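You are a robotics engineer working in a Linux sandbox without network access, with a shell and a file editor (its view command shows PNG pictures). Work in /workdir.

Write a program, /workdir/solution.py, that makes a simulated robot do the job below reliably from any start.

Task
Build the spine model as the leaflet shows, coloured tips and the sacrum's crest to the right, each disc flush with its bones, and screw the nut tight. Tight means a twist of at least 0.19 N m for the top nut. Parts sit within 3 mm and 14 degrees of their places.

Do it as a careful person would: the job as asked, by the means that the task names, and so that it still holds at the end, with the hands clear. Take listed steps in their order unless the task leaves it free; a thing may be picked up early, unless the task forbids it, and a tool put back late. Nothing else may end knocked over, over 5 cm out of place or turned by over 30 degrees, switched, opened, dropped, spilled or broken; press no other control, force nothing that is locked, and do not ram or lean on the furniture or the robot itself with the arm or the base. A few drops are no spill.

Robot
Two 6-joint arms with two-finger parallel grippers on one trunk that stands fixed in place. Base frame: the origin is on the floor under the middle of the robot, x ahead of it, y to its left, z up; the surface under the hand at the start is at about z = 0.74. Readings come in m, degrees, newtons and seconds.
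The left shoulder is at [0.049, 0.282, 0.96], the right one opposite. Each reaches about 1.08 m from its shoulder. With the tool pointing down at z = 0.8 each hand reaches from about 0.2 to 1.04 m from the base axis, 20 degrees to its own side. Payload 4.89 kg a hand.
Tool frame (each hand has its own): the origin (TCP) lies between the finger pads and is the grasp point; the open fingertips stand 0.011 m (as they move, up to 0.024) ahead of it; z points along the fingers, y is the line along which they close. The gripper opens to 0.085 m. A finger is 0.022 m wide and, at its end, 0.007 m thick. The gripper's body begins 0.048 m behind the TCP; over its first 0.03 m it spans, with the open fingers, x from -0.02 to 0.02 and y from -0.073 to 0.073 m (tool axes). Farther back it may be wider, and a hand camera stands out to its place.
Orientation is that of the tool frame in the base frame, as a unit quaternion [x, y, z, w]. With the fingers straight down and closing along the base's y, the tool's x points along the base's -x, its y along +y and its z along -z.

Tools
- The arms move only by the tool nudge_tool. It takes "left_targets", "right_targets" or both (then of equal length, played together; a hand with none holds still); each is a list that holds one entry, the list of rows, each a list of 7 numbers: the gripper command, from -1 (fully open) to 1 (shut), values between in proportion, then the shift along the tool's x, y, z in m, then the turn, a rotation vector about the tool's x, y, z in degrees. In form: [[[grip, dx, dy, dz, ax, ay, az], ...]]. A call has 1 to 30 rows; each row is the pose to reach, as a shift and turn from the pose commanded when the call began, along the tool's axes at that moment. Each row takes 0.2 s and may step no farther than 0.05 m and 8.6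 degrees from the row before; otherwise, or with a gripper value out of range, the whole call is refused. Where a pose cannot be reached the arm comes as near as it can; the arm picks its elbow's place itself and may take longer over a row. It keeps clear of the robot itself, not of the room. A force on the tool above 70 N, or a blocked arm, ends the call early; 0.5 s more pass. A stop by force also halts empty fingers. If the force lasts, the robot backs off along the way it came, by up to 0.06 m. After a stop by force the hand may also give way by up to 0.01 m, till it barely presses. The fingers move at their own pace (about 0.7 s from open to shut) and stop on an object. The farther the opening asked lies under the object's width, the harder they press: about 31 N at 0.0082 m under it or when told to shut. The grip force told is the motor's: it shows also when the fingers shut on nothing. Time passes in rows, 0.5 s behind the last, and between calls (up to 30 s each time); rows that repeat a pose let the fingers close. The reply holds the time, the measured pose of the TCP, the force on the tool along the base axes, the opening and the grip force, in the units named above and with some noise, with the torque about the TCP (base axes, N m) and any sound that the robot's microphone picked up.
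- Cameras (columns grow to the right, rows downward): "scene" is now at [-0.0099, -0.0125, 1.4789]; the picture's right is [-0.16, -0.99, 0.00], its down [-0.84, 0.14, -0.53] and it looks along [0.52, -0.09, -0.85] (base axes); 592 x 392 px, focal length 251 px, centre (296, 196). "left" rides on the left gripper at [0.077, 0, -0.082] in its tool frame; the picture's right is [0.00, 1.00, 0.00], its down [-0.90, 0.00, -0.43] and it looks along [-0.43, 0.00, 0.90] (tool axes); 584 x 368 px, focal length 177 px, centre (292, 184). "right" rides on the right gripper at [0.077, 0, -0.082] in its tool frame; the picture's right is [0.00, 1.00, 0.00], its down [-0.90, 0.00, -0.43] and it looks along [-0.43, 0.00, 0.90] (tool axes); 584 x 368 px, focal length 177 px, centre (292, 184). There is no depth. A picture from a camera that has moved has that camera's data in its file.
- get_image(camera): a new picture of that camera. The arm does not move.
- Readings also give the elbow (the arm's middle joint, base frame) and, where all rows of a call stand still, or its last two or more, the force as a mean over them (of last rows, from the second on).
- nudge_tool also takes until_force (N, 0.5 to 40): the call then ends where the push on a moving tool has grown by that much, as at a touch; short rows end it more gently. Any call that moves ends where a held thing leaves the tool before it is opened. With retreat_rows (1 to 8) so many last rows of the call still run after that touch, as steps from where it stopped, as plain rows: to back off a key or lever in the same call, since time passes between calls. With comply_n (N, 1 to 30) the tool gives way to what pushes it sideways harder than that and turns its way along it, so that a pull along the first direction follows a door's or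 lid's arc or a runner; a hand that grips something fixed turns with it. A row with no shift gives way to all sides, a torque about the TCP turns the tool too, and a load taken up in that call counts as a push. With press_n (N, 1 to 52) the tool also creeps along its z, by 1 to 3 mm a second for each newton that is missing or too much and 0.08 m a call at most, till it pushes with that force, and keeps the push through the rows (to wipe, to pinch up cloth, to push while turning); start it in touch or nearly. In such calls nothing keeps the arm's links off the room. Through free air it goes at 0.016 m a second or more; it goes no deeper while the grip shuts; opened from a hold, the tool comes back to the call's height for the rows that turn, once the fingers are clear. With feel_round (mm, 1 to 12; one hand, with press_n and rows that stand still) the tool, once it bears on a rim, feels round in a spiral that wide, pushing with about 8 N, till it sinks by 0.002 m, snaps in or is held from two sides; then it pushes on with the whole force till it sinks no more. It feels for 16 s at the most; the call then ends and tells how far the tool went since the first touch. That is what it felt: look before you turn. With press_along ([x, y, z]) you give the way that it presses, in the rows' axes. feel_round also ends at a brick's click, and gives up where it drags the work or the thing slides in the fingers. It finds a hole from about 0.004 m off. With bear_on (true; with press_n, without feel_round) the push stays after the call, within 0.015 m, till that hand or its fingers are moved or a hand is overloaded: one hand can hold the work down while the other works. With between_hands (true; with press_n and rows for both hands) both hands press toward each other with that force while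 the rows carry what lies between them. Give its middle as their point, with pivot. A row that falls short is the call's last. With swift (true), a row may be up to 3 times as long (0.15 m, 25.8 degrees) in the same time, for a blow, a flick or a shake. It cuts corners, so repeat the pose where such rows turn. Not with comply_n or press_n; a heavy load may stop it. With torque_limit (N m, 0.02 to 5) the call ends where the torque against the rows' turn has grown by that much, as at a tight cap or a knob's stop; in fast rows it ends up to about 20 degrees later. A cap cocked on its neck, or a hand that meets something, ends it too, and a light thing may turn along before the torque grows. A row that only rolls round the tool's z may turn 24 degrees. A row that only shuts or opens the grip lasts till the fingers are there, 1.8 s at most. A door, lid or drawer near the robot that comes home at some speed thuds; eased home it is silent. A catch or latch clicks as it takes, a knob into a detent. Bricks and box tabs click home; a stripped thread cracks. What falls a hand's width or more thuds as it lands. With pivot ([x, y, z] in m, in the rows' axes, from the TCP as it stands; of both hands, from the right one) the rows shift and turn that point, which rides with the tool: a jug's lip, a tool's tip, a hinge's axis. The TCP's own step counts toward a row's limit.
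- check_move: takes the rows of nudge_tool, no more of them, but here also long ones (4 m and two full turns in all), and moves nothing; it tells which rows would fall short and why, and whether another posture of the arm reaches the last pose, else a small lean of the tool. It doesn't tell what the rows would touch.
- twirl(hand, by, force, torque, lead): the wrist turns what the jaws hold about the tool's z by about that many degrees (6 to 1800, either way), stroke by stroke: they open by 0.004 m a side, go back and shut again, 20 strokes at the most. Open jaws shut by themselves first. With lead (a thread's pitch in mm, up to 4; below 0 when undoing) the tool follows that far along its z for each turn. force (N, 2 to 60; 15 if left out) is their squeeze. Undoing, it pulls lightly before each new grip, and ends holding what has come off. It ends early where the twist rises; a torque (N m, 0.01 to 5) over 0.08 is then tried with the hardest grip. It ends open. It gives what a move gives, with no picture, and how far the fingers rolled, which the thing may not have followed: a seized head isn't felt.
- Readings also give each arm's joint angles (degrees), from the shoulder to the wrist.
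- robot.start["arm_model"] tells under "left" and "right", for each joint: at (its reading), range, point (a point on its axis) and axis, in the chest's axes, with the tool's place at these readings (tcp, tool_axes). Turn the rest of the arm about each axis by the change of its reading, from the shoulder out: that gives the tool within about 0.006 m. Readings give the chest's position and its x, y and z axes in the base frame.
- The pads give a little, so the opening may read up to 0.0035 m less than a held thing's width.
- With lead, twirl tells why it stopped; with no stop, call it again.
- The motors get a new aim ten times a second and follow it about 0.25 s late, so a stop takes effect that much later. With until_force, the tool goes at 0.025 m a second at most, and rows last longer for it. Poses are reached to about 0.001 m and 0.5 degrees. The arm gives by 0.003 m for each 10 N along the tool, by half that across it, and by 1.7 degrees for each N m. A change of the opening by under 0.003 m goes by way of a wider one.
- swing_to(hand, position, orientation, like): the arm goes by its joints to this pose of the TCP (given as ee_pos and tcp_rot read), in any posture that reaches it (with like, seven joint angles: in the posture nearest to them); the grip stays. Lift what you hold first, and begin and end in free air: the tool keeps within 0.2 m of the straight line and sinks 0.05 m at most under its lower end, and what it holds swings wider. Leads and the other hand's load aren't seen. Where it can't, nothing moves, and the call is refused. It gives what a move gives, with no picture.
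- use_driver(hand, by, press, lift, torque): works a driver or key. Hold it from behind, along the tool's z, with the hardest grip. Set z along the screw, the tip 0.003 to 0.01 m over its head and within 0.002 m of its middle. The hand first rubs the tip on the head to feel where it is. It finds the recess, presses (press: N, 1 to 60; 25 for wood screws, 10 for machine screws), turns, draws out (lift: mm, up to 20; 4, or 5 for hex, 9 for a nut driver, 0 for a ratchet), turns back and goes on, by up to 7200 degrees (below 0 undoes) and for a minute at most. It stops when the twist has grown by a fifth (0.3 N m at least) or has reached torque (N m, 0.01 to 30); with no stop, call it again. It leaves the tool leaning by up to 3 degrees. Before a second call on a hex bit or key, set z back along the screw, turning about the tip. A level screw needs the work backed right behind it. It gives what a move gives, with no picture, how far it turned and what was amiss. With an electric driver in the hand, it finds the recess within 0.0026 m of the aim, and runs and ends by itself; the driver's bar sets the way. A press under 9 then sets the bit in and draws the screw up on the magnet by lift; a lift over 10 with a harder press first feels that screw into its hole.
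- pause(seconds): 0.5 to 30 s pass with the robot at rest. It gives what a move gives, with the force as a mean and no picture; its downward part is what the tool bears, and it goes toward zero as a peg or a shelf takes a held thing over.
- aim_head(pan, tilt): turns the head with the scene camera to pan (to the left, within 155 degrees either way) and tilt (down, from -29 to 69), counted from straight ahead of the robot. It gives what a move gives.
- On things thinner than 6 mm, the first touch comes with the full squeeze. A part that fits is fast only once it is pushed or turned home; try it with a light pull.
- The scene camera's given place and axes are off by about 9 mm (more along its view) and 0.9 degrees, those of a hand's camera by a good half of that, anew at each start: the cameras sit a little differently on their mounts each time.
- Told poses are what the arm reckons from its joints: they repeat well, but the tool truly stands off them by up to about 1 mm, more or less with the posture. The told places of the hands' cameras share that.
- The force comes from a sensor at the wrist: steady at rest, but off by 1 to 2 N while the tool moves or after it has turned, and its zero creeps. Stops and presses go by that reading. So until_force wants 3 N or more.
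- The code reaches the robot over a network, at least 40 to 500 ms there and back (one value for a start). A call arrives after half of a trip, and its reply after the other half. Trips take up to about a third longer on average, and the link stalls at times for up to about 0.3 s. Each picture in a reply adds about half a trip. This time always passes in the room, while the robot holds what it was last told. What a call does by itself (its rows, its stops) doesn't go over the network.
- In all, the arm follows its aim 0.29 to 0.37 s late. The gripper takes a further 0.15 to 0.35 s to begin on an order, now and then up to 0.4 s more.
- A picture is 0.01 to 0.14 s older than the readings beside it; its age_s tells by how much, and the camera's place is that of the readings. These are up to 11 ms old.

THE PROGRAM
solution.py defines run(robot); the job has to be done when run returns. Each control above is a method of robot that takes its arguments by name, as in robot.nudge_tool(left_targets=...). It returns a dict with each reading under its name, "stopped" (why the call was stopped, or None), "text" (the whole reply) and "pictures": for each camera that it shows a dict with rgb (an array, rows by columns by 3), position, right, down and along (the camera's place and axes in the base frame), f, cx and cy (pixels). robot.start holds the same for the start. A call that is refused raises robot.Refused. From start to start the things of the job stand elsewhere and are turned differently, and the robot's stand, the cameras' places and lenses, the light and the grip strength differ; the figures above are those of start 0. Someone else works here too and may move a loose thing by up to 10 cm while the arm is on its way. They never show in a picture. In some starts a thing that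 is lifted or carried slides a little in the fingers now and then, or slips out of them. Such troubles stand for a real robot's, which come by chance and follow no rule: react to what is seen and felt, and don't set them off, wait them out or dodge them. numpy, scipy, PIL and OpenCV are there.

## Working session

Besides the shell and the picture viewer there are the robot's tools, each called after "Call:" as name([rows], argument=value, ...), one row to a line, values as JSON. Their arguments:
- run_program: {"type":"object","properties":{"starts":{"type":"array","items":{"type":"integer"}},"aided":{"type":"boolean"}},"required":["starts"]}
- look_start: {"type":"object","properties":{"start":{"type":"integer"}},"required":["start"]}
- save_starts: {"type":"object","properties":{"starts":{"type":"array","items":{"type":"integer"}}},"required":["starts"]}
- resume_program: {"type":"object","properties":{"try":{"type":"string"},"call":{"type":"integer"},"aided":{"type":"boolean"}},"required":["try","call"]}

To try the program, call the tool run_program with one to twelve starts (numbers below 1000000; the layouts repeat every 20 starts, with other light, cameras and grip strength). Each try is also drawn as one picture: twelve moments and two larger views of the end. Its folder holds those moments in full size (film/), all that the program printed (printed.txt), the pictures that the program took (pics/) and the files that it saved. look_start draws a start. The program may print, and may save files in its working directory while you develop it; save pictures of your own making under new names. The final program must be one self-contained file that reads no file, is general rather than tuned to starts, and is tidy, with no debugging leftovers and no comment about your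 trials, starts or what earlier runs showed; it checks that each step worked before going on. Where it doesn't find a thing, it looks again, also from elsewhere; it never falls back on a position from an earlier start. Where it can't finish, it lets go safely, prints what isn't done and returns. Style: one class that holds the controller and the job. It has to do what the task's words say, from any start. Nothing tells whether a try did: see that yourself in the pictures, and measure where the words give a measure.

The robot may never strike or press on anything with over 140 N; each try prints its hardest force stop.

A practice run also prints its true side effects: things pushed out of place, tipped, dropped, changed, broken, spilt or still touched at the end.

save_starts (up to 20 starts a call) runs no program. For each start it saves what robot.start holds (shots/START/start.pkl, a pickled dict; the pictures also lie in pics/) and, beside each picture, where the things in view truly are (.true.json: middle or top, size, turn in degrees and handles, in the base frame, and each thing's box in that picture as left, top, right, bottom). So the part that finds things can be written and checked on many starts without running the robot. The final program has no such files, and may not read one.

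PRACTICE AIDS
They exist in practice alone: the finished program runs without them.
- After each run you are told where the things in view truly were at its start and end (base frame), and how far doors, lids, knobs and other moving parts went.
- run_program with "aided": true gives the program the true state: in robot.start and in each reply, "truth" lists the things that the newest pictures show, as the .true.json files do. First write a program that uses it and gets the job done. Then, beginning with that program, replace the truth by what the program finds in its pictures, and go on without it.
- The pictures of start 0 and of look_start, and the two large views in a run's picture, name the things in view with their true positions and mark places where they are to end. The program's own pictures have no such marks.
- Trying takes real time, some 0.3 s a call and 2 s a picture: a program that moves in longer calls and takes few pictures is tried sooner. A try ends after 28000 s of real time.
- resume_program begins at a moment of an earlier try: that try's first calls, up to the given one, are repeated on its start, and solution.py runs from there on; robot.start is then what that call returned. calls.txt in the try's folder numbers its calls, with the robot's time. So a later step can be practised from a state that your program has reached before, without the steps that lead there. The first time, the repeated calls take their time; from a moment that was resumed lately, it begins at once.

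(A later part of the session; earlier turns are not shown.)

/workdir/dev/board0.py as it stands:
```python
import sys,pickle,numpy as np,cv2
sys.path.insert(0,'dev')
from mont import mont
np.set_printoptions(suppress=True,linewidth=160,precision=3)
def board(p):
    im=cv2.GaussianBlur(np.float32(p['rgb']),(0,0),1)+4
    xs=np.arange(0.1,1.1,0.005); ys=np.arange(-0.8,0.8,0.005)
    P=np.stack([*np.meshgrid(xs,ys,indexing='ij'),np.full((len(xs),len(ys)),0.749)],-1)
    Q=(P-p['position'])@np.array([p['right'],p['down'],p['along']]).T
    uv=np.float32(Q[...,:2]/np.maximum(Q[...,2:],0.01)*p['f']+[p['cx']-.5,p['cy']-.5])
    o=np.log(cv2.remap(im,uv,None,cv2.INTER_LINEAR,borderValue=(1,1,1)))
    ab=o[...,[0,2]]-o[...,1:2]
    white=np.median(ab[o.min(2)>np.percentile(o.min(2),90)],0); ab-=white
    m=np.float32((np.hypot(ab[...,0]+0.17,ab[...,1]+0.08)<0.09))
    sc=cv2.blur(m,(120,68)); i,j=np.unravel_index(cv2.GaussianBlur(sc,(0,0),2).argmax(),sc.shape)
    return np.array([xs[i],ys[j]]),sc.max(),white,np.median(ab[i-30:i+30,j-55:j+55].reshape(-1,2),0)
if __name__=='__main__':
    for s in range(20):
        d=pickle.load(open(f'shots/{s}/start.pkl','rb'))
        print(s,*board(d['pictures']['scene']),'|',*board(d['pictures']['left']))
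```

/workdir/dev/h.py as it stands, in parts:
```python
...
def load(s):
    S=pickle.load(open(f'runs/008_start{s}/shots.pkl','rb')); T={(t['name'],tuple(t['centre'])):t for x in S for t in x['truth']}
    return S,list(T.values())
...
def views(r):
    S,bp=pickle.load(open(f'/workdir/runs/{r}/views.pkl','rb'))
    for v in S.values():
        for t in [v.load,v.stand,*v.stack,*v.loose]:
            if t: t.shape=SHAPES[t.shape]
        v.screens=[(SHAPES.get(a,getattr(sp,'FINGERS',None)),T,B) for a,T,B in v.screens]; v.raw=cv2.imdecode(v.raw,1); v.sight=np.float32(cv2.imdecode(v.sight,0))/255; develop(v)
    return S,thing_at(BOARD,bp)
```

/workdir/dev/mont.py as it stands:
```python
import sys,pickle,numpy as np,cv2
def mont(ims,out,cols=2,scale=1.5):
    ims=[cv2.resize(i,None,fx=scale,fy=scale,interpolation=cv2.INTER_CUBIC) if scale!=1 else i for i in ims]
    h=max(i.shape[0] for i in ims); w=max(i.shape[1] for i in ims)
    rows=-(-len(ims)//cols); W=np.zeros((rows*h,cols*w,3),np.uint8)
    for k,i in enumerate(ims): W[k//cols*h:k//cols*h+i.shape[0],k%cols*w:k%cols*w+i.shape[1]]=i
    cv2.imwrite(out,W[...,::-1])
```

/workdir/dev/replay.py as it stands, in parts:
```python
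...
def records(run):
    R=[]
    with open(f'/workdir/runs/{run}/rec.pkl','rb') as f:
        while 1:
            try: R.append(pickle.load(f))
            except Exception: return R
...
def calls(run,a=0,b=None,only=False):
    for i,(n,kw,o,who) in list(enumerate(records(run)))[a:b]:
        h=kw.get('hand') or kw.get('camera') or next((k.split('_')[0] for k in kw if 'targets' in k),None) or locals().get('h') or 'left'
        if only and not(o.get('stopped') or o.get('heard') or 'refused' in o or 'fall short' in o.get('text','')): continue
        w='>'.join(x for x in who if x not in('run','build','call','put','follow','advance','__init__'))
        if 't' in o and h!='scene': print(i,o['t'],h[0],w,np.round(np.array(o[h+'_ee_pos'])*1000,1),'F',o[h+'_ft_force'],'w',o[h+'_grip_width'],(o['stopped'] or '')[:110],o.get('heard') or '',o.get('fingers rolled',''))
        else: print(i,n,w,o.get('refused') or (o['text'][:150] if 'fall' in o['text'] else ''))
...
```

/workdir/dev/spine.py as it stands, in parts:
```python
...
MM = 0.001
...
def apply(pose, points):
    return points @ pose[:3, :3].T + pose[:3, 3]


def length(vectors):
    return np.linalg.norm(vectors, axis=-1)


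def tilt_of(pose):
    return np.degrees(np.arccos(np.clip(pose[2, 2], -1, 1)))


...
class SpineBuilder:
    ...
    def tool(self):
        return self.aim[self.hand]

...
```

```bash
cd /workdir && cat dev/h.py dev/replay.py dev/summ.py dev/mkviews.py; wc -l dev/mock.py; ls runs dev
```

```text
import sys,pickle,numpy as np,cv2,time
sys.path.insert(0,'/workdir/dev')
from mont import mont
import spine as sp
from spine import *
np.set_printoptions(suppress=True,linewidth=170,precision=2)
STARTS=[1,3,4,5,8,9,10,11,13,14,17,18]
def toolpose(st,h):
    T=shift(st[h+'_ee_pos']); T[:3,:3]=Rotation.from_quat(st[h+'_tcp_rot']).as_matrix(); return T
def crop(view,things,size=300,box=None,gain=1):
    L=[outline(view,t) for t in things]; L=[l for l in L if l is not None]
    if not L: return None
    U=np.concatenate([l.spots for l in L]); B=L[0].spots if box is None else box
    o=(B.min(0)+B.max(0))/2; k=(size-10)/(np.ptp(B,axis=0).max()+10)
    im=cv2.warpAffine(np.uint8(np.clip(view.rgb*gain,0,255)),np.c_[np.eye(2)*k,size/2-o*k],(size,size),flags=cv2.INTER_CUBIC)
    for u in U: cv2.circle(im,np.int32((u-o)*k+size/2+.5),1,(255,0,255),-1)
    return im
def full(view,things,k=2):
    im=cv2.resize(np.uint8(np.clip(view.rgb,0,255)),None,fx=k,fy=k,interpolation=cv2.INTER_CUBIC)
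    for t in things:
        l=outline(view,t)
        if l is not None:
            for u in l.spots: cv2.circle(im,np.int32((u+.5)*k),0 if k<2 else 1,(255,0,255),-1)
    return im
def desc(T): return '%s y%.1f t%.1f'%(np.round(T[:3,3]*1000,1),yaw_of(T),tilt_of(T))
from board0 import board as board0
def hboxes(w):
    t,y=fingertip(w)/MM,w/2/MM
    side=np.array([[[-11,y,t-40],[11,y+8,t]],[[-14,y,t-60],[14,y+20,t-36]],[[-14,y,-100],[14,y+32,t-46]],[[-20,y-2,-100],[20,y+20,t-56]]])
    other=side[:,::-1]*[1,-1,1]; b=np.r_[side,other,[[[-20,-38,-102],[20,38,-48]]]]
    return np.stack([b.min(1),b.max(1)],1)*MM
def mkview(s,mounts,board):
    p=s['pic']; h=s['cam']; T=shift(p['position']); R=np.array([p['right'],p['down'],p['along']]).T; T[:3,:3]=Rotation.from_matrix(R).as_matrix()
    tool=toolpose(s['state'],h)
    v=Record(rgb=np.float32(p['rgb']),told=T,mount=mounts[h],focal=p['f'],centre=np.array([p['cx'],p['cy']])-.5,tool=tool,hand=h,w=s['state'][h+'_grip_width'])
    v.screens=[(None,tool,(getattr(sp,'hand_boxes',None) or hboxes)(v.w))]
    P=apply(board.pose,grid(np.arange(-.15,.15,.01),np.arange(-.28,.28,.01),[0.]).reshape(-1,3))
    px,seen=project(v,P); ok=framed(v,px)&(seen[:,2]>.02)&unhidden(v,P)
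    c=sample(cv2.blur(v.rgb,(3,3)),px[ok][None])[0]+1 if ok.sum()>20 else MAT_TINT[None]*100
    g=np.median(c/c[:,1:2],0); v.gain=MAT_TINT/g; v.level=np.median(c[:,1]); v.rgb=v.rgb*np.float32(v.gain*100/v.level)
    v.maps={}; G=points_of(np.arange(2,368,4),np.arange(2,584,4))[:,::-1]
    v.sight=cv2.resize(np.float32(unhidden(v,apply(eye(v),np.c_[(G-v.centre)/v.focal,np.ones(len(G))]))).reshape(92,146),(584,368))
    return v
def load(s):
    S=pickle.load(open(f'runs/008_start{s}/shots.pkl','rb')); T={(t['name'],tuple(t['centre'])):t for x in S for t in x['truth']}
    return S,list(T.values())
SHAPES={x.name:x for x in LEAFLET+[STAND]}
def views(r):
    S,bp=pickle.load(open(f'/workdir/runs/{r}/views.pkl','rb'))
    for v in S.values():
        for t in [v.load,v.stand,*v.stack,*v.loose]:
            if t: t.shape=SHAPES[t.shape]
        v.screens=[(SHAPES.get(a,getattr(sp,'FINGERS',None)),T,B) for a,T,B in v.screens]; v.raw=cv2.imdecode(v.raw,1); v.sight=np.float32(cv2.imdecode(v.sight,0))/255; develop(v)
    return S,thing_at(BOARD,bp)
"replay.py RUN [-v]: runs the run's own program on its recorded replies, and logs"
from h import *
import types,traceback
def records(run):
    R=[]
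    with open(f'/workdir/runs/{run}/rec.pkl','rb') as f:
        while 1:
            try: R.append(pickle.load(f))
            except Exception: return R
def decode(out): return {**out,'pictures':{c:{**p,'rgb':cv2.imdecode(p['rgb'],1)} for c,p in out.get('pictures',{}).items()}}
def calls(run,a=0,b=None,only=False):
    for i,(n,kw,o,who) in list(enumerate(records(run)))[a:b]:
        h=kw.get('hand') or kw.get('camera') or next((k.split('_')[0] for k in kw if 'targets' in k),None) or locals().get('h') or 'left'
        if only and not(o.get('stopped') or o.get('heard') or 'refused' in o or 'fall short' in o.get('text','')): continue
        w='>'.join(x for x in who if x not in('run','build','call','put','follow','advance','__init__'))
        if 't' in o and h!='scene': print(i,o['t'],h[0],w,np.round(np.array(o[h+'_ee_pos'])*1000,1),'F',o[h+'_ft_force'],'w',o[h+'_grip_width'],(o['stopped'] or '')[:110],o.get('heard') or '',o.get('fingers rolled',''))
        else: print(i,n,w,o.get('refused') or (o['text'][:150] if 'fall' in o['text'] else ''))
if __name__=='__main__':
    calls(sys.argv[1],*map(int,sys.argv[2:4]),only=len(sys.argv)==2)
class End(BaseException): pass
class Player:
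    class Refused(Exception): pass
    def __init__(s,run,stop=None): s.R=records(run); s.i=0; s.start=decode(s.R[0][2]); s.stop=stop or len(s.R); s.truth=[]
    def __getattr__(s,name):
        def call(**kw):
            s.i+=1
            if s.i>=s.stop: raise End
            n,k,o,_=s.R[s.i]
            if n!=name: print('DIVERGED',s.i,n,name); raise End
            if 'refused' in o: raise s.Refused(o['refused'])
            if n=='get_image': s.truth=o.get('truth',[])
            return decode(o)
        return call
def replay(run,stop=None,own=True,hook=None):
    "returns the builder and {call: snapshot at each picture}"
    m=types.ModuleType('m'); m.__file__='m'
    if own: exec(open(f'/workdir/runs/{run}/solution.py').read(),m.__dict__)
    else: m=sp
    p=Player(run,stop); b=getattr(m,'X',m.SpineBuilder)(p); m.print=lambda *a,**k:0; shots={}; vo=b.view_of
    def view_of(c,pic):
        v=vo(c,pic); v.call=p.i; v.truth=p.truth; v.hand=c; v.who=[x for x in p.R[p.i][3] if x not in('run','build','call','put','advance','look')]
        cp=lambda t:t and Record(**{k:x for k,x in vars(t).items()})
        v.load=cp(b.load); v.stand=cp(b.stand); v.stack=[cp(t) for t in b.stack]; v.loose=[cp(t) for t in b.loose]; shots[p.i]=v; return v
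    b.view_of=view_of
    if hook: hook(m,b,p)
    try: b.run()
    except End: pass
    return m,b,shots
def where(v,name,near=None):
    T=[t for t in v.truth if name in t['name']]
    if near is not None: T=sorted(T,key=lambda t:length(t['centre']-near))[:1]
    return [(t['centre'],t['yaw'],t['tilt']) for t in T]
"summ.py RUN..: per part pokes, scores"
from replay import *
import re
def summ(r):
    out=[]
    def hook(m,b,p):
        def wrap(name,after):
            f=getattr(b,name)
            def g(*a,**k):
                i=p.i; pre=b.load and b.load.pose
                try: res=f(*a,**k)
                except RuntimeError as e: out.append('!%s@%d'%(name,p.i)); raise
                after(i,res,pre,*a); return res
            setattr(b,name,g)
        last=[0]; su=m.support
        def support(*a): last[0]=su(*a); return last[0]
        m.support=support
        wrap('pick_up',lambda i,res,pre,pk:out.append('\n%d %s %s%d'%(i,pk.part.shape.name[:6],pk.hand[0],pk.grasp.lean)))
        def cl(i,res,pre,V):
            d=inverse(pre)@b.load.pose; out.append('L%.0f'%(100*su(V,b.load)[0])+('(%.1fmm %.1f°)'%(length(d[:3,3])*1000,length(turn_of(d))) if length(d[:3,3])>.0015 or length(turn_of(d))>1.5 else ''))
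        wrap('check_load',cl)
        wrap('feel_past',lambda i,res,pre,*a:out.append('p%d%s'%(p.i-i,'' if res else 'X')))
        wrap('put_down',lambda i,res,pre,*a:out.append('put'))
        wrap('is_seated',lambda i,res,pre,*a:out.append('S%.0f%s/%d'%(100*last[0][0],'' if res else 'X',sum(x[0]=='get_image' for x in p.R[i:p.i+1]))))
        def th(i,res,pre,*a):
            n=sum(bool(x[2].get('stopped')) and x[3][-5:-3]==['thread','glide'] for x in p.R[i:p.i]); 
            if n: out.append('jam%d'%n)
        wrap('thread',th)
    m,b,S=replay(r,hook=hook); R=records(r)
    print(r,' '.join(out).replace(' \n',' | '),[(i,x[2]['heard']) for i,x in enumerate(R) if x[2].get('heard')])
    return m,b,S
if __name__=='__main__':
    for r in sys.argv[1:]: summ(r)
import sys; sys.path.insert(0,'/workdir/dev')
from replay import *
r=sys.argv[1]
def hook(m,b,p):
    pu=b.pick_up
    def pick_up(pk): pu(pk); b.load.prior=b.load.pose; b.load.lean=pk.grasp.lean; b.load.nominal=inverse(pk.grasp.tool); b.load.at=p.i
    b.pick_up=pick_up
m,b,S=replay(r,hook=hook); R=records(r)
def st(t): return t and Record(**{k:(x.name if k=='shape' else x) for k,x in vars(t).items() if k!='views'})
for v in S.values():
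    v.load=st(v.load); v.stand=st(v.stand); v.stack=list(map(st,v.stack)); v.loose=list(map(st,v.loose)); v.screens=[(a and a.name,T,B) for a,T,B in v.screens]; v.maps={}; v.rgb=None; v.raw=cv2.imencode('.png',v.raw)[1]; v.sight=cv2.imencode('.png',np.uint8(v.sight*255))[1]
    v.w=R[v.call-1][2].get(v.hand+'_grip_width')
pickle.dump((S,b.board.pose),open(f'/workdir/runs/{r}/views.pkl','wb'))
81 dev/mock.py
dev:
board0.py
build.sh
cal0.pkl
e1.py
e2.py
e3.py
e4.py
e5.py
ed.py
fits008.pkl
geo.py
h.py
lay.pkl
layouts.py
leaf.py
lib.py
mklay.py
mkviews.py
mock.py
mont.py
rect.py
rect2.py
replay.py
shapefit.py
spine.py
summ.py
t1.py
t2.py
t3.py
t4.py
t5.py

runs:
002_start1
003_start0
004_start0
005_start0
006_start0
007_start0
008_start1
008_start10
008_start11
008_start13
008_start14
008_start17
008_start18
008_start3
008_start4
008_start5
008_start8
008_start9
009_start0
009_start9
010_start0
010_start3
010_start9
011_start0
011_start3
012_start0
012_start3
012_start9
013_start0
013_start14
013_start3
013_start9
```

```bash
cd /workdir/dev && export OMP_NUM_THREADS=1; python - <<'E'
from replay import *
for r in ['013_start14','013_start9']:
    R=records(r)
    idx=[i for i,x in enumerate(R) if 'screw_on' in x[3]]
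    print(r,idx[0],idx[-1],len(R))
    calls(r,idx[0]-14,idx[-1]+1)
    for i in idx:
        if R[i][0]=='twirl': print(i,R[i][1],R[i][2]['stopped'],R[i][2].get(R[i][1]['hand']+'_moment'))
E
cat mock.py
```

```text
013_start14 554 622 673
540 994.0 r pick_up>travel [ 677.3 -121.7  980.8] F [1.6, 3.4, 4.5] w 0.0451   
541 995.4 r pick_up>look>rest [ 677.3 -121.7  980.7] F [2.1, 3.7, 4.9] w 0.0451   
542 get_image pick_up>look 
543 check_move pick_up>travel>reaches 
544 998.1 r pick_up>travel [ 678.5 -121.9  850.2] F [1.5, 2.8, 4.0] w 0.0451   
545 999.4 r pick_up>look>rest [ 678.5 -121.9  850.3] F [1.6, 3.1, 4.5] w 0.0451   
546 get_image pick_up>look 
547 1001.7 r pick_up>glide [ 678.5 -122.   810.6] F [1.9, 3.8, 4.7] w 0.0451   
548 1003.8 r pick_up>glide [ 678.8 -121.9  780. ] F [0.0, 0.2, 0.7] w 0.0451   
549 1005.7 r pick_up>set_grip [ 678.8 -122.   780. ] F [-0.4, 0.2, 0.7] w 0.0259   
550 1007.1 r pick_up>glide [ 678.8 -121.9  794.8] F [0.3, 0.2, -0.5] w 0.0259   
551 1008.7 r pick_up>glide [ 678.8 -121.8  850. ] F [-0.1, 0.4, -1.0] w 0.0259   
552 1010.1 r look>rest [ 678.7 -121.8  849.8] F [0.1, 0.4, -0.6] w 0.0259   
553 get_image look 
554 check_move screw_on>line_up>travel>reaches 
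555 1016.1 r screw_on>line_up>travel [ 576.4  -91.5 1070.1] F [-0.8, -1.4, -2.1] w 0.0259   
556 1017.5 r screw_on>line_up>look>rest [ 576.5  -91.6 1070.1] F [-0.3, -1.7, -2.1] w 0.0259   
557 get_image screw_on>line_up>look 
558 check_move screw_on>line_up>travel>reaches 
559 1021.7 r screw_on>line_up>travel [ 573.1   64.8 1069.5] F [-1.1, -1.8, -2.1] w 0.0259   
560 1023.0 r screw_on>line_up>look>rest [ 573.    64.8 1069.5] F [-0.9, -1.6, -1.9] w 0.0259   
561 get_image screw_on>line_up>look 
562 1025.5 r screw_on>line_up>glide [ 565.3  -13.  1070.1] F [-1.2, -1.5, -2.1] w 0.0259   
563 1027.5 r screw_on>line_up>glide [ 565.2  -13.2 1056.2] F [0.9, 0.0, 0.0] w 0.0259   
564 1030.0 r screw_on>glide [ 565.9  -13.2 1049. ] F [0.4, -0.2, -0.5] w 0.0259 stopped in row 8 (right hand): the force on the tool changed by as much as was asked; the commanded pose now l  
565 1031.9 r screw_on>glide [ 565.6  -12.8 1086.9] F [-0.6, -0.5, -1.3] w 0.0259   
566 check_move make_safe>put_down>travel>reaches 
567 1039.6 r make_safe>put_down>travel [ 479.6  176.5 1066.9] F [1.0, 1.1, 1.2] w 0.0259   
568 1043.4 r make_safe>put_down>travel [450.6 236.4 852.6] F [1.2, 1.4, 1.0] w 0.0259   
569 1044.8 r make_safe>put_down>look>rest [450.7 236.4 852.7] F [1.2, 1.5, 1.1] w 0.0259   
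570 get_image make_safe>put_down>look 
571 1046.7 r make_safe>put_down>glide [451.4 235.2 807.5] F [1.5, 2.1, 0.9] w 0.0259   
572 1049.1 r make_safe>put_down>glide [451.5 235.3 782.3] F [-0.7, -0.5, -0.5] w 0.0259   
573 1050.7 r make_safe>put_down>let_go>set_grip [451.4 235.3 782.5] F [-0.9, -0.9, 0.0] w 0.0454   
574 1052.3 r make_safe>put_down>glide [451.3 235.2 852.1] F [-1.1, -0.2, -0.6] w 0.0454   
575 1053.6 r make_safe>put_down>look>rest [451.4 235.2 851.9] F [-0.7, -0.2, -0.6] w 0.0454   
576 get_image make_safe>put_down>look 
577 check_move pick_up>use>park>travel>reaches 
578 1061.2 r pick_up>use>park>travel [ 450.4 -345.7 1083.5] F [-1.2, -1.5, -0.6] w 0.0454   
579 1064.7 r pick_up>use>park>travel [ 449.4 -720.1 1149.5] F [-1.8, -1.8, -2.3] w 0.0454   
580 check_move pick_up>travel>reaches 
581 1068.0 l pick_up>travel [446.5 238.7 977. ] F [-1.5, 0.2, 2.3] w 0.0461   
582 1069.4 l pick_up>look>rest [446.8 238.8 977.1] F [-1.0, -0.3, 2.5] w 0.0461   
583 get_image pick_up>look 
584 check_move pick_up>travel>reaches 
585 1072.1 l pick_up>travel [446.5 238.3 847. ] F [-0.7, 0.5, 2.4] w 0.0461   
586 1073.5 l pick_up>look>rest [446.5 238.4 847. ] F [-0.8, 0.4, 2.7] w 0.0461   
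587 get_image pick_up>look 
588 1075.8 l make_safe>set_grip [446.5 238.4 847. ] F [-0.2, 0.2, 2.3] w 0.0579   
589 1077.4 l make_safe>rise>glide [446.1 238.7 917. ] F [-0.5, 1.0, 2.5] w 0.0579   
590 check_move pick_up>travel>reaches 
591 1084.2 l pick_up>travel [453.4 237.4 980. ] F [-1.0, 2.2, 5.7] w 0.0461   
592 1085.5 l pick_up>travel [453.5 237.4 980. ] F [-0.7, 2.7, 5.8] w 0.0461   
593 1086.8 l pick_up>look>rest [453.5 237.4 980. ] F [-1.0, 2.7, 6.2] w 0.0461   
594 get_image pick_up>look 
595 check_move pick_up>travel>reaches 
596 1089.5 l pick_up>travel [453.5 235.9 849.9] F [-0.2, 2.0, 6.5] w 0.0461   
597 1090.8 l pick_up>look>rest [453.5 235.9 849.9] F [-0.2, 2.0, 6.3] w 0.0461   
598 get_image pick_up>look 
599 1093.0 l pick_up>glide [453.9 234.8 809.9] F [-1.2, 2.7, 6.7] w 0.0461   
600 1095.4 l pick_up>glide [454.2 234.9 779.6] F [-0.1, -0.8, 0.2] w 0.0461   
601 1097.9 l pick_up>set_grip [454.2 235.  779.7] F [0.6, 0.0, 0.3] w 0.0259   
602 1099.3 l pick_up>glide [454.1 234.9 794.5] F [0.4, -0.1, -0.9] w 0.0259   
603 1101.0 l pick_up>glide [453.8 235.1 849.5] F [0.2, -0.1, -0.6] w 0.0259   
604 1102.4 l look>rest [453.9 235.1 849.4] F [0.0, 0.0, -0.5] w 0.0259   
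605 get_image look 
606 check_move screw_on>line_up>travel>reaches 
607 1107.1 l screw_on>line_up>travel [ 628.6   35.7 1069.8] F [-0.1, -1.0, -3.3] w 0.0259   
608 1108.4 l screw_on>line_up>look>rest [ 628.6   35.8 1070. ] F [0.1, -1.1, -3.1] w 0.0259   
609 get_image screw_on>line_up>look 
610 check_move screw_on>line_up>travel>reaches 
611 1112.8 l screw_on>line_up>travel [ 518.5  -75.9 1069.7] F [0.0, -1.4, -2.6] w 0.0259   
612 1114.1 l screw_on>line_up>look>rest [ 518.5  -75.8 1069.7] F [-0.1, -1.1, -2.3] w 0.0259   
613 get_image screw_on>line_up>look 
614 1116.6 l screw_on>line_up>glide [ 563.9  -11.4 1070.6] F [-0.1, -1.3, -2.9] w 0.0259   
615 1118.6 l screw_on>line_up>glide [ 563.7  -11.7 1056.6] F [0.3, 0.0, 0.3] w 0.0259   
616 1121.5 l screw_on>glide [ 564.4  -13.1 1043.4] F [1.9, -1.9, -3.5] w 0.0259 stopped in row 11 (left hand): the force on the tool changed by as much as was asked; the commanded pose now l  
617 1188.2 l screw_on [ 564.5  -12.3 1042. ] F [0.0, 1.9, 2.1] w 0.0384   1040.0
618 1252.2 l screw_on [ 564.8  -12.5 1040.8] F [-0.1, 1.7, 1.9] w 0.0384   900.0
619 1290.5 l screw_on [ 564.8  -12.4 1040.8] F [0.5, 0.4, 0.9] w 0.0387 the twist at the wrist rose to the torque asked for  263.0
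620 1291.8 l screw_on>rest [ 564.8  -12.4 1040.8] F [0.2, 0.7, 0.6] w 0.0387   
621 1293.4 l screw_on>set_grip [ 564.8  -12.4 1040.8] F [0.7, 0.6, 0.8] w 0.0454   
622 1294.9 l screw_on>is_seated>rise>glide [ 564.6  -12.3 1081.2] F [0.6, 1.0, 0.6] w 0.0454   
617 {'hand': 'left', 'by': 1800, 'force': 15, 'torque': 0.27, 'lead': 1.0} None [-0.31, 0.0, 0.02]
618 {'hand': 'left', 'by': 1800, 'force': 15, 'torque': 0.27, 'lead': 1.0} None [-0.3, 0.0, 0.0]
619 {'hand': 'left', 'by': 1800, 'force': 15, 'torque': 0.27, 'lead': 1.0} the twist at the wrist rose to the torque asked for [-0.1, 0.06, -0.01]
013_start9 537 550 556
523 808.2 r pick_up>travel [ 582.9 -213.   979. ] F [0.0, 0.5, 0.5] w 0.0451   
524 809.4 r pick_up>look>rest [ 583.  -212.9  979. ] F [0.0, 0.7, 0.3] w 0.0451   
525 get_image pick_up>look 
526 check_move pick_up>travel>reaches 
527 811.2 r pick_up>travel [ 582.1 -212.1  849.3] F [0.1, 0.2, 0.4] w 0.0451   
528 812.3 r pick_up>look>rest [ 582.2 -212.2  849.4] F [0.1, 0.5, 0.4] w 0.0451   
529 get_image pick_up>look 
530 814.0 r pick_up>glide [ 583.5 -211.   808.7] F [0.3, 0.7, -0.2] w 0.0451   
531 816.2 r pick_up>glide [ 583.  -211.1  779.1] F [-0.2, 0.3, 0.5] w 0.0451   
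532 817.8 r pick_up>set_grip [ 583.  -211.1  779.2] F [-0.5, 0.6, 0.6] w 0.0259   
533 819.0 r pick_up>glide [ 582.8 -211.1  794. ] F [0.6, 0.1, -0.9] w 0.0259   
534 820.3 r pick_up>glide [ 583.2 -211.3  848.5] F [1.1, 0.2, -0.9] w 0.0259   
535 821.4 r look>rest [ 583.2 -211.3  848.3] F [1.1, -0.1, -0.8] w 0.0259   
536 get_image look 
537 check_move screw_on>line_up>travel>reaches 
538 825.6 r screw_on>line_up>travel [ 476.  -191.6 1067.6] F [3.5, 1.9, -0.4] w 0.0259   
539 826.7 r screw_on>line_up>look>rest [ 476.  -191.6 1067.5] F [3.6, 2.2, -0.9] w 0.0259   
540 get_image screw_on>line_up>look 
541 check_move screw_on>line_up>travel>reaches 
542 830.2 r screw_on>line_up>travel [ 477.1  -34.4 1068.7] F [3.1, 2.3, 0.2] w 0.0259   
543 831.3 r screw_on>line_up>look>rest [ 477.1  -34.5 1068.7] F [2.9, 2.2, -0.3] w 0.0259   
544 get_image screw_on>line_up>look 
545 833.1 r screw_on>line_up>glide [ 463.4 -112.8 1069.1] F [4.3, 2.9, 0.0] w 0.0259   
546 834.9 r screw_on>line_up>glide [ 463.7 -112.3 1055.2] F [-0.5, -0.7, -0.5] w 0.0259   
547 837.1 r screw_on>glide [ 464.2 -112.3 1047.1] F [1.3, -0.1, -0.7] w 0.0259 stopped in row 8 (right hand): the force on the tool changed by as much as was asked; the commanded pose now l  
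548 874.1 r screw_on [ 465.  -113.3 1050.9] F [2.1, 1.0, 1.4] w 0.0 the grip shut on nothing  254.0
549 875.2 r screw_on>rest [ 465.  -113.3 1050.9] F [1.9, 1.2, 1.1] w 0.0   
550 877.0 r screw_on>set_grip [ 465.  -113.3 1051. ] F [1.8, 2.1, 0.1] w 0.0459   
548 {'hand': 'right', 'by': 1800, 'force': 15, 'torque': 0.27, 'lead': 1.0} the grip shut on nothing [-0.16, 0.35, -0.02]
from h import *
import colorsys,traceback
LAY=pickle.load(open('/workdir/dev/lay.pkl','rb')); SH={x.name:x for x in LEAFLET+[STAND]}
COL={k:tuple(255*c for c in colorsys.hsv_to_rgb(h/360,s,v)) for k,(h,s,v) in dict(mat=(150,.145,.4),teal=(188,.42,.55),bone=(44,.19,.65),brass=(44,.75,.55),red=(3,.65,.6),orange=(27,.7,.6),yellow=(51,.7,.7),green=(131,.5,.6),blue=(220,.65,.55),white=(0,0,.7),any=(0,0,.25),hole=(0,0,.05)).items()}
class Mock:
    class Refused(Exception): pass
    def __init__(s,lay,seed=0,jig=0):
        s.rng=np.random.default_rng(seed); out,s.leaf=LAY[lay]; s.th=[thing_at(SH[n],T.copy()) for n,T in out]
        s.stand=[t for t in s.th if t.shape is STAND][0]; s.board=shift(s.stand.pose[:3,3]+[.02,-.012,0])
        need=list(LEAFLET)
        for t in s.th:
            if t.shape in need: need.remove(t.shape)
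        for sh in need: t=thing_at(sh,np.eye(4)); s.scatter(t); s.th.append(t)
        if jig:
            for t in s.th:
                if t is not s.stand: s.scatter(t)
        s.T={h:at(DOWN,[.55,.3*k,1.05]) for h,k in SIDES.items()}; s.w=dict.fromkeys(SIDES,.085); s.t=0; s.held=None; s.top=PLATE_TOP; s.log=[]; s.npic=s.ncall=0
        s.dots=np.c_[np.zeros(900),s.rng.uniform(-.2,.2,900),s.rng.uniform(0,.29,900)]; s.start=s.state(); s.hook=None
    def scatter(s,t,rest=np.eye(4)):
        P=cKDTree(np.concatenate([apply(o.pose,o.shape.skin) for o in s.th if o is not t])[:,:2])
        while 1:
            t.pose=s.board@shift(s.rng.uniform(-.16,.16),s.rng.uniform(-.29,.29),-apply(rest,t.shape.vertices)[:,2].min())@turn('z',s.rng.uniform(0,360))@rest
            if P.query(apply(t.pose,t.shape.skin)[:,:2])[0].min()>.008: return
    def state(s,stop=None):
        s.ncall+=1; s.t+=.3; d=dict(stopped=stop,text='',t=s.t,heard=None)
        for h in SIDES: d.update({h+'_ee_pos':s.T[h][:3,3],h+'_tcp_rot':Rotation.from_matrix(s.T[h][:3,:3]).as_quat(),h+'_grip_width':s.w[h],h+'_joint angles':np.insert(joints_for(h,s.T[h],5),2,0),h+'_ft_force':[0,0,0],h+'_moment':[0,0,0]})
        return d
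    def pause(s,seconds): s.t+=seconds; return s.state()
    def check_move(s,**k): s.t+=.3; return dict(text='ok')
    def aim_head(s,**k): return s.state()
    def twirl(s,hand,**k):
        s.grip(hand,.034); s.t+=100; d=s.state('the twist at the wrist rose to the torque asked for'); d['fingers rolled']=0; return d
    def grip(s,h,w):
        if s.held and s.held[0]==h:
            if w>s.w[h]:
                t=s.held[1]; s.held=None; r=inverse(s.stand.pose)@t.pose; s.w[h]=w
                if length(r[:2,3])<.004:
                    s.log.append('%s%s:%.0f/%.0f'%(h[0].upper(),t.shape.name[:3],tilt_of(s.T[h]@DOWN),(r[2,3]-s.top)*1000)); t.pose=s.stand.pose@shift(0,0,s.top)@turn('z',90*round(yaw_of(r)/90)); s.top+=t.shape.height
                else: s.log.append('(put)')
            return
        if w<s.w[h]:
            for t in s.th:
                q=apply(inverse(s.T[h])@t.pose,np.r_[t.shape.skin,t.shape.vertices]); q=q[(abs(q[:,0])<.011)&(q[:,2]<.021)&(q[:,2]>-.015)&(abs(q[:,1])<s.w[h]/2)]
                if len(q) and np.ptp(q[:,1])>w: s.w[h]=np.ptp(q[:,1]); s.held=[h,t,inverse(s.T[h])@t.pose]; return
        s.w[h]=w
    def nudge_tool(s,until_force=None,**k):
        (key,[rows]),=[(a,b) for a,b in k.items() if 'targets' in a]; h=key.split('_')[0]; T0=s.T[h]; prev=np.zeros(6); assert len(rows)<=30
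        for r in np.array(rows):
            if length(r[1:4]-prev[:3])>.05 or length(turn_of(inverse(spin(prev[3:]))@spin(r[4:])))>(24 if abs(r[4:6]).max()<1e-6 else 8.6) or abs(r[0])>1: raise AssertionError(('row',r,prev))
            prev=r[1:]; s.T[h]=T0@at(spin(r[4:]),r[1:4]); s.t+=.2; assert joints_for(h,s.T[h],5) is not None
            if s.held and s.held[0]==h: s.held[1].pose=s.T[h]@s.held[2]
            s.grip(h,(1-r[0])*.0425)
            if s.hook and s.hook(s,h): return s.state('left the tool')
        s.t+=.5; return s.state()
    def get_image(s,camera):
        s.npic+=1; s.t+=.5
        if camera=='scene': T=shift(0,0,1.48); T[:3,:3]=np.array([[0,-1,0],[-.83,0,-.558],[.558,0,-.83]]).T; f=251
        else: C=shift(LENS); C[:3,:3]=np.array([[0,1,0],[-.9029,0,-.43],[-.43,0,.9029]]).T; T=s.T[camera]@C; f=177
        K=2; im=np.full((368*K,584*K,3),170,np.uint8); Ti=inverse(T)
        def pr(P): Q=apply(Ti,P); Q=Q[Q[:,2]>.01]; return np.int32(((Q[:,:2]/Q[:,2:]*f+[292,184])*K-.5)*16)
        def poly(P,c):
            u=pr(P)
            if len(u)>2: cv2.fillConvexPoly(im,cv2.convexHull(u),c,shift=4)
        poly(apply(s.board,BOARD.vertices),COL['mat'])
        for u in pr(apply(s.leaf,s.dots)): cv2.circle(im,u,50,(60,60,60),-1,shift=4)
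        D=[]
        for t in s.th:
            P=apply(t.pose,t.shape.vertices); d0=length(P.mean(0)-T[:3,3])
            for p in sum(t.shape.layers,[]): D.append((9 if p.colour=='white' else length(P[p.index]-T[:3,3]).max() if t is s.stand else d0+.001*length(P[p.index].mean(0)-T[:3,3]),P[p.index],COL[p.colour]))
            for p in t.shape.marks:
                a,b,c=P[p.index[:3]]
                if np.cross(b-a,c-a)@(T[:3,3]-a)>0: D.append((8 if t is s.stand else d0,P[p.index],COL[p.colour]))
        for _,P,c in sorted(D,key=lambda d:-d[0]): poly(P,c)
        im=cv2.GaussianBlur(cv2.resize(im,(584,368),interpolation=cv2.INTER_AREA),(0,0),.5)
        return dict(pictures={camera:dict(rgb=im,position=T[:3,3],right=T[:3,0],down=T[:3,1],along=T[:3,2],f=f,cx=292,cy=184)})
if __name__=='__main__':
    for lay in map(int,sys.argv[1:]):
        m=Mock(lay%20,lay,lay>=20); t0=time.time(); print('---',lay)
        try: sp.run(m)
        except Exception: print([(f.name,f.lineno) for f in traceback.extract_tb(sys.exc_info()[2])][-6:],repr(sys.exc_info()[1]))
        print(*m.log,'| sim %.0f cpu %.0f pics %d calls %d'%(m.t,time.time()-t0,m.npic,m.ncall),flush=True)
```

```bash
cd /workdir/runs; ls 013_start14; ls 013_start14/film | head -20; cat 013_start14/printed.txt; cd ../dev; export OMP_NUM_THREADS=1; python - <<'E'
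from replay import *
for r in ['013_start0','013_start3']:
    R=records(r)
    idx=[i for i,x in enumerate(R) if 'screw_on' in x[3] and (x[2].get('stopped') or x[0]=='twirl')]
    pk=[i for i,x in enumerate(R) if x[3][-5:-3]==['pick_up','set_grip']][-2:]
    for i in sorted(pk+idx): calls(r,i,i+1)
R=records('013_start14')
for i in (0,553,613):
    print([t for t in R[i][2].get('truth',[]) if 'stand' in t['name'] or 'nut' in t['name']])
print(R[617][2]['text'])
print(R[619][2]['text'])
E
```

```text
calls.txt
film
film.png
pics
printed.txt
rec.pkl
solution.py
views.pkl
00_0s.png
01_34s.png
02_100s.png
03_149s.png
04_216s.png
05_302s.png
06_464s.png
07_643s.png
08_795s.png
09_932s.png
10_1188s.png
11_1320s.png
Trying again: the nut does not go on the thread.
Trying again: the top nut lies differently from what was planned for.
Not done, as the nut is not tight on the top vertebra. Still to fit: top nut.
567 1108.8 r pick_up>set_grip [ 579.4 -125.2  779.2] F [0.1, 0.1, -0.1] w 0.0256   
636 1216.9 l pick_up>set_grip [360.6 186.3 779.6] F [-0.5, -0.7, 0.3] w 0.0256   
651 1239.5 l screw_on>glide [ 462.2  -64.1 1049.4] F [0.3, 0.7, 0.0] w 0.0256 stopped in row 8 (left hand): the force on the tool changed by as much as was asked; the commanded pose now li  
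534 929.5 r pick_up>set_grip [ 488.3 -235.   778.9] F [0.4, 0.2, -0.4] w 0.0416   
580 989.1 r pick_up>set_grip [ 628.8 -107.   779.4] F [-0.2, 0.4, 0.2] w 0.0255   
595 1007.9 r screw_on>glide [ 463.2  -12.2 1047.5] F [0.8, -0.2, -0.9] w 0.0255 stopped in row 9 (right hand): the force on the tool changed by as much as was asked; the commanded pose now l  
596 1079.1 r screw_on [ 464.5  -12.5 1045.6] F [-9.7, -0.2, -0.8] w 0.0385   1020.0
597 1142.9 r screw_on [ 464.7  -11.9 1044.8] F [-9.5, -0.2, -1.2] w 0.0385   361.0
598 1188.8 r screw_on [ 465.4  -11.6 1047.6] F [8.1, 0.7, 0.3] w 0.0 the grip shut on nothing  79.0
[{'name': 'top nut', 'centre': [0.68, -0.124, 0.756], 'size': [0.026, 0.026, 0.015], 'yaw': 86.0, 'tilt': 0, 'foot_top_z': [0.749, 0.764]}, {'name': 'rod stand', 'centre': [0.565, -0.025, 0.884], 'size': [0.15, 0.11, 0.27], 'yaw': -90.0, 'tilt': 0, 'foot_top_z': [0.749, 1.019]}]
[{'name': 'top nut', 'centre': [0.68, -0.124, 0.826], 'size': [0.026, 0.026, 0.015], 'yaw': 86.0, 'tilt': 0, 'foot_top_z': [0.819, 0.834]}, {'name': 'rod stand', 'centre': [0.565, -0.025, 0.884], 'size': [0.15, 0.11, 0.27], 'yaw': -90.0, 'tilt': 0, 'foot_top_z': [0.749, 1.019]}]
[{'name': 'top nut', 'centre': [0.519, -0.076, 1.047], 'size': [0.026, 0.026, 0.015], 'yaw': -110.0, 'tilt': 1, 'foot_top_z': [1.039, 1.055]}, {'name': 'rod stand', 'centre': [0.565, -0.025, 0.884], 'size': [0.15, 0.11, 0.27], 'yaw': -90.0, 'tilt': 0, 'foot_top_z': [0.749, 1.019]}]
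t: 1188.2
left_ee_pos: [0.5645, -0.0123, 1.042]
left_tcp_rot: [0.999, -0.038, 0.003, 0.004]
left_ft_force: [0.0, 1.9, 2.1]
left_mean force: [0.2, 1.61, 2.07]
left_moment: [-0.31, 0.0, 0.02]
left_grip_width: 0.0384
left_finger_force: 0.0
left_joint angles: [28.9, 22.5, 0.0, 77.8, 100.8, 89.8, -155.5]
left_elbow: [0.199, 0.335, 1.353]
right_ee_pos: [0.4494, -0.7198, 1.1496]
right_tcp_rot: [0.0, 1.0, 0.0, -0.002]
right_ft_force: [-2.6, -2.4, -1.6]
right_mean force: [-2.46, -2.6, -1.6]
right_moment: [0.07, -0.22, 0.09]
right_grip_width: 0.0454
right_finger_force: 0.0
right_joint angles: [-53.3, -2.4, 0.0, 91.4, 88.8, 90.1, -53.3]
right_elbow: [0.055, -0.4011, 1.385]
chest position: [0.0001, 0.0001, 0.9601]
chest axes: [[1.0, 0.0, 0.0], [0.0, 1.0, 0.0], [0.0, 0.0, 1.0]]
head pan, tilt: [-9.8, 53.8]
fingers rolled: 1040.0
strokes: 7
t: 1290.5
left_ee_pos: [0.5648, -0.0124, 1.0408]
left_tcp_rot: [0.729, 0.685, -0.002, 0.006]
left_ft_force: [0.5, 0.4, 0.9]
left_mean force: [0.14, 0.57, 0.81]
left_moment: [-0.1, 0.06, -0.01]
left_grip_width: 0.0387
left_finger_force: 0.1
left_joint angles: [28.8, 22.5, 0.0, 77.8, 100.8, 89.6, -64.8]
left_elbow: [0.199, 0.335, 1.353]
right_ee_pos: [0.4494, -0.7198, 1.1496]
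right_tcp_rot: [0.0, 1.0, 0.0, -0.002]
right_ft_force: [-2.7, -2.6, -1.0]
right_mean force: [-2.82, -2.54, -0.81]
right_moment: [0.11, -0.22, 0.08]
right_grip_width: 0.0454
right_finger_force: 0.1
right_joint angles: [-53.3, -2.4, 0.0, 91.4, 88.8, 90.1, -53.3]
right_elbow: [0.055, -0.4011, 1.385]
chest position: [0.0001, 0.0001, 0.9601]
chest axes: [[1.0, 0.0, 0.0], [0.0, 1.0, 0.0], [0.0, 0.0, 1.0]]
head pan, tilt: [-9.8, 53.8]
fingers rolled: 263.0
strokes: 4
stopped: the twist at the wrist rose to the torque asked for
```

```bash
cd /workdir/dev; export OMP_NUM_THREADS=1; (python summ.py 013_start0 013_start3 > /tmp/s1.txt &  python summ.py 013_start9 013_start14 > /tmp/s2.txt; wait); cat /tmp/s1.txt /tmp/s2.txt; cat ../runs/013_start{0,3,9}/printed.txt
```

```text
013_start0 
58 sacrum r48 L66 L64 p1 p1 S53/1 | 97 teal d r48 L67(3.6mm 1.8°) L76(1.7mm 0.6°) p1 p1 S62/1 | 137 red ve r48 L76(2.7mm 0.2°) L76 p1 p1 S74/1 | 174 red di r48 L75 L79 p1 p1 S69/1 | 211 orange r51 L73 L75 p1 p1 S70/1 | 248 teal d r48 L70 L67 p1 p1 S80/1 | 285 yellow r25 L78 L77 p1 p1 S69/1 | 321 teal d l48 L67(0.9mm 1.8°) L69(4.8mm 4.3°) p1 p20X L63 p1 p20X L67 p1 p15 S76/1 | 440 green  l48 L71 L81 p1 p1 S77/1 | 477 teal d l48 L63(5.1mm 3.3°) L70(2.6mm 1.2°) p1 p1 S80/1 | 517 blue v r25 L81 L76 p1 p1 S79/1 | 555 top nu r25 L68 L69(3.0mm 23.8°) put !pick_up@593 !pick_up@603 !pick_up@613 !pick_up@623 | 625 top nu l0 L83(2.4mm 3.4°) L82 L74 put []
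013_start3 
58 sacrum l48 L80(3.4mm 2.3°) L82 p3 p13 S64/1 jam4 | 114 teal d l48 L78(3.3mm 0.6°) L66(8.3mm 4.8°) p1 p2 S69/1 jam4 | 157 red ve r51 L69 L73(1.6mm 0.6°) p1 p4 S58/1 | 201 red di r48 L68(3.2mm 0.2°) L78(1.6mm 0.5°) p1 p3 S66/1 | 241 orange l25 L69(2.3mm 3.7°) L78 p1 p1 S72/1 | 280 teal d l48 L72 L62(5.5mm 9.2°) p1 p15 S79/1 jam4 | 334 yellow r48 L83(2.7mm 0.4°) L74(0.5mm 1.8°) p1 p2 S70/1 | 375 teal d l48 L73(3.6mm 16.6°) L61(3.8mm 13.0°) p1 p15 S79/1 | 429 green  l0 L81 L77(0.5mm 5.2°) p1 p14 S76/1 | 480 teal d l48 L60 L70(2.6mm 0.4°) p1 p6 S71/1 | 521 blue v r25 L76 L75 p1 p1 S80/1 !pick_up@567 | 569 top nu r0 L89 L91 [(108, 'thud')]
013_start9 
58 sacrum r48 L71(2.9mm 3.4°) L69(1.9mm 0.3°) p2 p16 S62/1 | 115 teal d r48 L78(2.8mm 7.2°) L66(2.2mm 9.7°) p1 p6 S86/1 | 158 red ve r51 L75(1.9mm 1.1°) L68(1.7mm 0.5°) p1 p4 S61/1 | 199 red di r48 L68(1.6mm 6.3°) L76 p1 p1 S74/1 | 235 orange l25 L87(1.8mm 1.0°) L82 p1 p2 S74/1 | 277 teal d r48 L66 L74 p1 p1 S71/1 | 315 yellow r25 L82(1.7mm 0.6°) L78 p1 p6 S75/1 | 356 teal d r48 L65 L79(1.7mm 0.4°) p1 p1 S77/1 | 392 green  l0 L78 L76 p1 p1 S74/1 | 430 teal d l48 L68 L70(2.1mm 1.0°) p1 p9 S82/1 | 476 blue v r25 L81(1.8mm 0.7°) L78 p1 p8 S78/1 | 521 top nu r0 L90 L92(1.8mm 0.0°) []
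013_start14 
58 sacrum l48 L82 L72 p1 p15 S78/1 jam3 | 114 teal d l48 L67 L61(1.7mm 0.6°) p8 p14 S88/1 | 173 red ve r51 L73 L78(1.6mm 0.1°) p1 p3 S53/1 | 216 red di r48 L64(2.7mm 0.5°) L68 p1 p1 S64/1 | 254 orange l25 L78 L79 p1 p4 S70/1 | 296 teal d r48 L63 L59(3.7mm 0.6°) p1 p7 S74/1 | 342 yellow r51 L77(1.8mm 0.2°) L73(1.6mm 0.1°) p1 p1 S69/1 | 380 teal d l25 L64(4.7mm 18.0°) L64(1.1mm 14.1°) p1 p2 S75/1 jam4 | 423 green  l48 L79 L74 p1 p1 S72/1 | 461 teal d l48 L80 L77 p1 p1 S79/1 jam3 | 500 blue v l48 L77(1.7mm 0.5°) L80 p1 p1 S77/1 | 536 top nu r0 L85 L84 L83(1.5mm 0.0°) put !pick_up@587 | 589 top nu l0 L82 L91 S0X/0 []
Trying again: the top nut lies differently from what was planned for.
Trying again: the top nut lies differently from what was planned for.
Trying again: the top nut lies differently from what was planned for.
Trying again: the top nut lies differently from what was planned for.
Trying again: the nut does not go on the thread.
Not done, as no hand can get at the top nut. Still to fit: top nut.
Trying again: the top nut lies differently from what was planned for.
Not done, as the nut is not tight on the top vertebra. Still to fit: top nut.
Not done, as the nut is not tight on the top vertebra. Still to fit: top nut.
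```

```bash
cd /workdir/dev; export OMP_NUM_THREADS=1; cat > inh.py <<'E'
from h import *
OFF={'sacrum':8,'red vertebra':22,'orange vertebra':19,'yellow vertebra':18,'green vertebra':20,'blue vertebra':24}
def episodes(r):
    S,b=views(r); E={}
    for c,v in S.items():
        if v.load and hasattr(v.load,'at'): E.setdefault(v.load.at,[]).append(v)
    return list(E.values())
def mid(shape): return np.array([OFF.get(shape.name,0)*MM,0,shape.boxes[0,:,2].mean()])
def truth(v):
    p=apply(v.tool@v.load.prior,mid(v.load.shape))
    t=min(v.truth,key=lambda t:length(t['centre']-p)) if v.truth else None
    return t if t and length(t['centre']-p)<.03 else None
if __name__=='__main__':
  for r in sys.argv[1:]:
    print(r)
    for V in episodes(r):
        L=V[0].load; s='%3d %-9s %s%3d w%.1f'%(L.at,L.shape.name[:9],V[0].hand[0],L.lean,V[0].w*1000)
        for v in V[:3]:
            t=truth(v); P=v.tool@L.prior
            if t: s+=' | %s t%d/%.0f'%(np.round((t['centre']-apply(P,mid(L.shape)))*1000,0),t['tilt'],tilt_of(P))
        print(s)
E
python inh.py 013_start0 013_start3 013_start9 013_start14
```

```text
013_start0
 73 sacrum    r 48 w6.7 | [ 0.  1. -1.] t0/0 | [ 1.  1. -0.] t0/0 | [ 0.  1. -0.] t0/0
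112 teal disc r 48 w32.9 | [ 0.  0. -0.] t0/0 | [-0.  0. -1.] t2/2 | [-0. -0. -0.] t2/2
150 red verte r 48 w50.8 | [-1. -1.  0.] t0/0 | [ 1. -1.  0.] t0/0 | [ 0. -1. -1.] t0/0
188 red disc  r 48 w32.9 | [-0.  1. -1.] t0/0 | [-1.  0. -0.] t0/0 | [-1.  1. -1.] t0/0
224 orange ve r 51 w48.8 | [ 0.  0. -0.] t0/0 | [ 0. -0. -0.] t0/0 | [ 0. -0. -1.] t0/0
261 teal disc r 48 w32.9 | [-0.  0. -0.] t0/0 | [ 1.  1. -0.] t0/0 | [1. 1. 0.] t0/0
298 yellow ve r 25 w46.4 | [ 1. -0. -1.] t0/0 | [ 0. -1. -1.] t0/0 | [ 0. -0. -1.] t0/0
337 teal disc l 48 w32.9 | [-0.  0. -0.] t1/0 | [ 0.  0. -1.] t1/0 | [ 1. -0. -0.] t1/0
453 green ver l 48 w44.4 | [1. 0. 0.] t0/0 | [-1. -1. -0.] t0/0 | [-1. -0.  0.] t0/0
492 teal disc l 48 w46.0 | [ 0. -0. -0.] t0/0 | [-1. -0. -1.] t3/3 | [-1.  0. -0.] t3/3
532 blue vert r 25 w41.5 | [-0.  0. -1.] t0/0 | [-1.  0. -0.] t0/0 | [-1. -0.  0.] t0/0
569 top nut   r 25 w25.6 | [ 1. -0. -0.] t1/0 | [0. 1. 0.] t1/0
638 top nut   l  0 w25.6 | [-1. -1. -0.] t1/0 | [-0. -1. -1.] t1/2 | [-0. -1. -0.] t1/2
013_start3
 71 sacrum    l 48 w47.9 | [ 1.  2. -0.] t0/0 | [0. 2. 0.] t2/2 | [ 0.  1. -0.] t2/2
128 teal disc l 48 w32.9 | [ 1.  4. -0.] t0/0 | [-1. -4. -1.] t4/1 | [-0. -3. -1.] t4/1
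173 red verte r 51 w50.8 | [0. 0. 0.] t0/0 | [-0. -1. -1.] t0/0 | [-0. -0. -0.] t0/0
216 red disc  r 48 w32.9 | [ 1. -3. -1.] t0/0 | [-1.  2. -1.] t0/0 | [-2.  2. -1.] t1/1
257 orange ve l 25 w48.6 | [-1.  1. -0.] t1/0 | [-1.  1. -1.] t2/1 | [-1.  2. -0.] t2/1
293 teal disc l 48 w32.9 | [-0.  3. -1.] t0/0 | [-1. -2. -1.] t1/1 | [-1. -2. -1.] t1/1
351 yellow ve r 48 w46.5 | [ 1.  1. -1.] t0/0 | [ 0. -1. -2.] t3/1 | [ 1. -1. -2.] t2/1
392 teal disc l 48 w32.9 | [-1.  3.  1.] t21/19 | [ 1.  3. -1.] t14/16 | [ 2.  2. -0.] t14/16
442 green ver l  0 w44.4 | [ 1.  0. -1.] t0/0 | [ 2. -0. -2.] t2/0 | [ 1.  0. -1.] t2/0
494 teal disc l 48 w45.8 | [ 1.  2. -1.] t0/0 | [ 1.  1. -1.] t0/0 | [-0.  2. -1.] t0/0
536 blue vert r 25 w41.6 | [-1. -1. -1.] t0/0 | [-0. -1. -0.] t0/1 | [-1. -1. -1.] t1/1
582 top nut   r  0 w25.5 | [ 0.  1. -0.] t0/0 | [ 0. -0. -1.] t1/0 | [-1. -0. -1.] t1/0
013_start9
 74 sacrum    r 48 w7.3 | [-0.  0.  0.] t0/0 | [-1. -1.  0.] t3/3 | [ 0. -1.  0.] t3/3
129 teal disc r 48 w32.7 | [ 1.  0. -0.] t0/0 | [-0. -0. -0.] t6/6 | [ 0.  0. -1.] t6/6
171 red verte r 51 w50.8 | [ 0.  1. -0.] t0/0 | [-1. -1.  0.] t1/0 | [-1. -1. -0.] t0/0
212 red disc  r 48 w32.7 | [ 0.  2. -0.] t0/0 | [-1.  1. -1.] t5/5 | [-1.  1.  0.] t6/6
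251 orange ve l 25 w48.9 | [ 1. -0. -1.] t0/0 | [-1. -0. -0.] t0/0 | [-0. -1. -1.] t0/0
292 teal disc r 48 w32.7 | [-0.  0.  1.] t0/0 | [ 1. -0. -0.] t0/0 | [1. 0. 0.] t0/0
328 yellow ve r 25 w46.4 | [0. 0. 0.] t0/0 | [ 1. -0. -0.] t0/0 | [0. 0. 0.] t0/0
369 teal disc r 48 w32.7 | [-0. -0.  0.] t0/0 | [-0.  0. -0.] t0/0 | [-1.  0. -0.] t0/0
407 green ver l  0 w44.3 | [-1.  1.  0.] t19/18 | [-0.  1. -0.] t1/0 | [-0.  1.  0.] t1/0
444 teal disc l 48 w45.9 | [-1.  1. -0.] t17/17 | [-0. -1. -0.] t1/0 | [ 0. -1. -1.] t1/0
491 blue vert r 25 w41.6 | [-1.  1. -1.] t0/0 | [-2.  0. -0.] t1/0 | [-2.  0. -0.] t1/0
534 top nut   r  0 w25.9 | [-1.  2.  0.] t0/0 | [-0.  1. -0.] t0/0 | [-0.  1. -0.] t0/0
013_start14
 73 sacrum    l 48 w48.0 | [ 1. -0.  0.] t0/0 | [-0.  1.  0.] t0/0 | [0. 0. 0.] t4/0
128 teal disc l 48 w32.6 | [ 1. -0. -0.] t0/0 | [-1. -0. -0.] t0/0 | [-0. -0.  0.] t1/0
189 red verte r 51 w50.9 | [ 0. -1. -0.] t0/0 | [-1.  1. -0.] t0/0 | [-1.  0.  0.] t0/0
231 red disc  r 48 w32.6 | [ 1.  0. -1.] t0/0 | [ 0. -0. -0.] t0/0 | [ 1.  0. -0.] t0/0
270 orange ve l 25 w48.6 | [ 1. -0. -0.] t0/0 | [ 1. -0. -1.] t0/0 | [ 0. -1.  0.] t0/0
311 teal disc r 48 w32.6 | [ 0. -0. -0.] t0/0 | [-1. -0.  0.] t0/0 | [-0. -1. -0.] t0/0
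356 yellow ve r 51 w46.4 | [ 1. -0.  0.] t0/0 | [-1. -0. -1.] t0/0 | [-1.  1. -1.] t0/0
396 teal disc l 25 w32.6 | [ 1. -0.  0.] t26/25 | [1. 0. 0.] t17/18 | [ 1. -1. -0.] t17/18
436 green ver l 48 w44.5 | [ 1.  0. -0.] t0/0 | [ 1. -0. -1.] t0/0 | [ 1. -0. -0.] t0/0
474 teal disc l 48 w46.1 | [ 1. -0.  1.] t30/32 | [0. 0. 0.] t2/0 | [0. 0. 0.] t2/0
513 blue vert l 48 w41.6 | [ 0. -0. -0.] t1/0 | [ 0. -1. -0.] t0/0 | [-0. -1. -0.] t0/0
551 top nut   r  0 w25.9 | [ 0. -1. -1.] t0/0 | [-1.  0. -1.] t1/0 | [-1. -0. -1.] t1/0
603 top nut   l  0 w25.9 | [ 1. -1. -1.] t1/0 | [ 1.  1. -0.] t1/0 | [2. 1. 0.] t1/0
```

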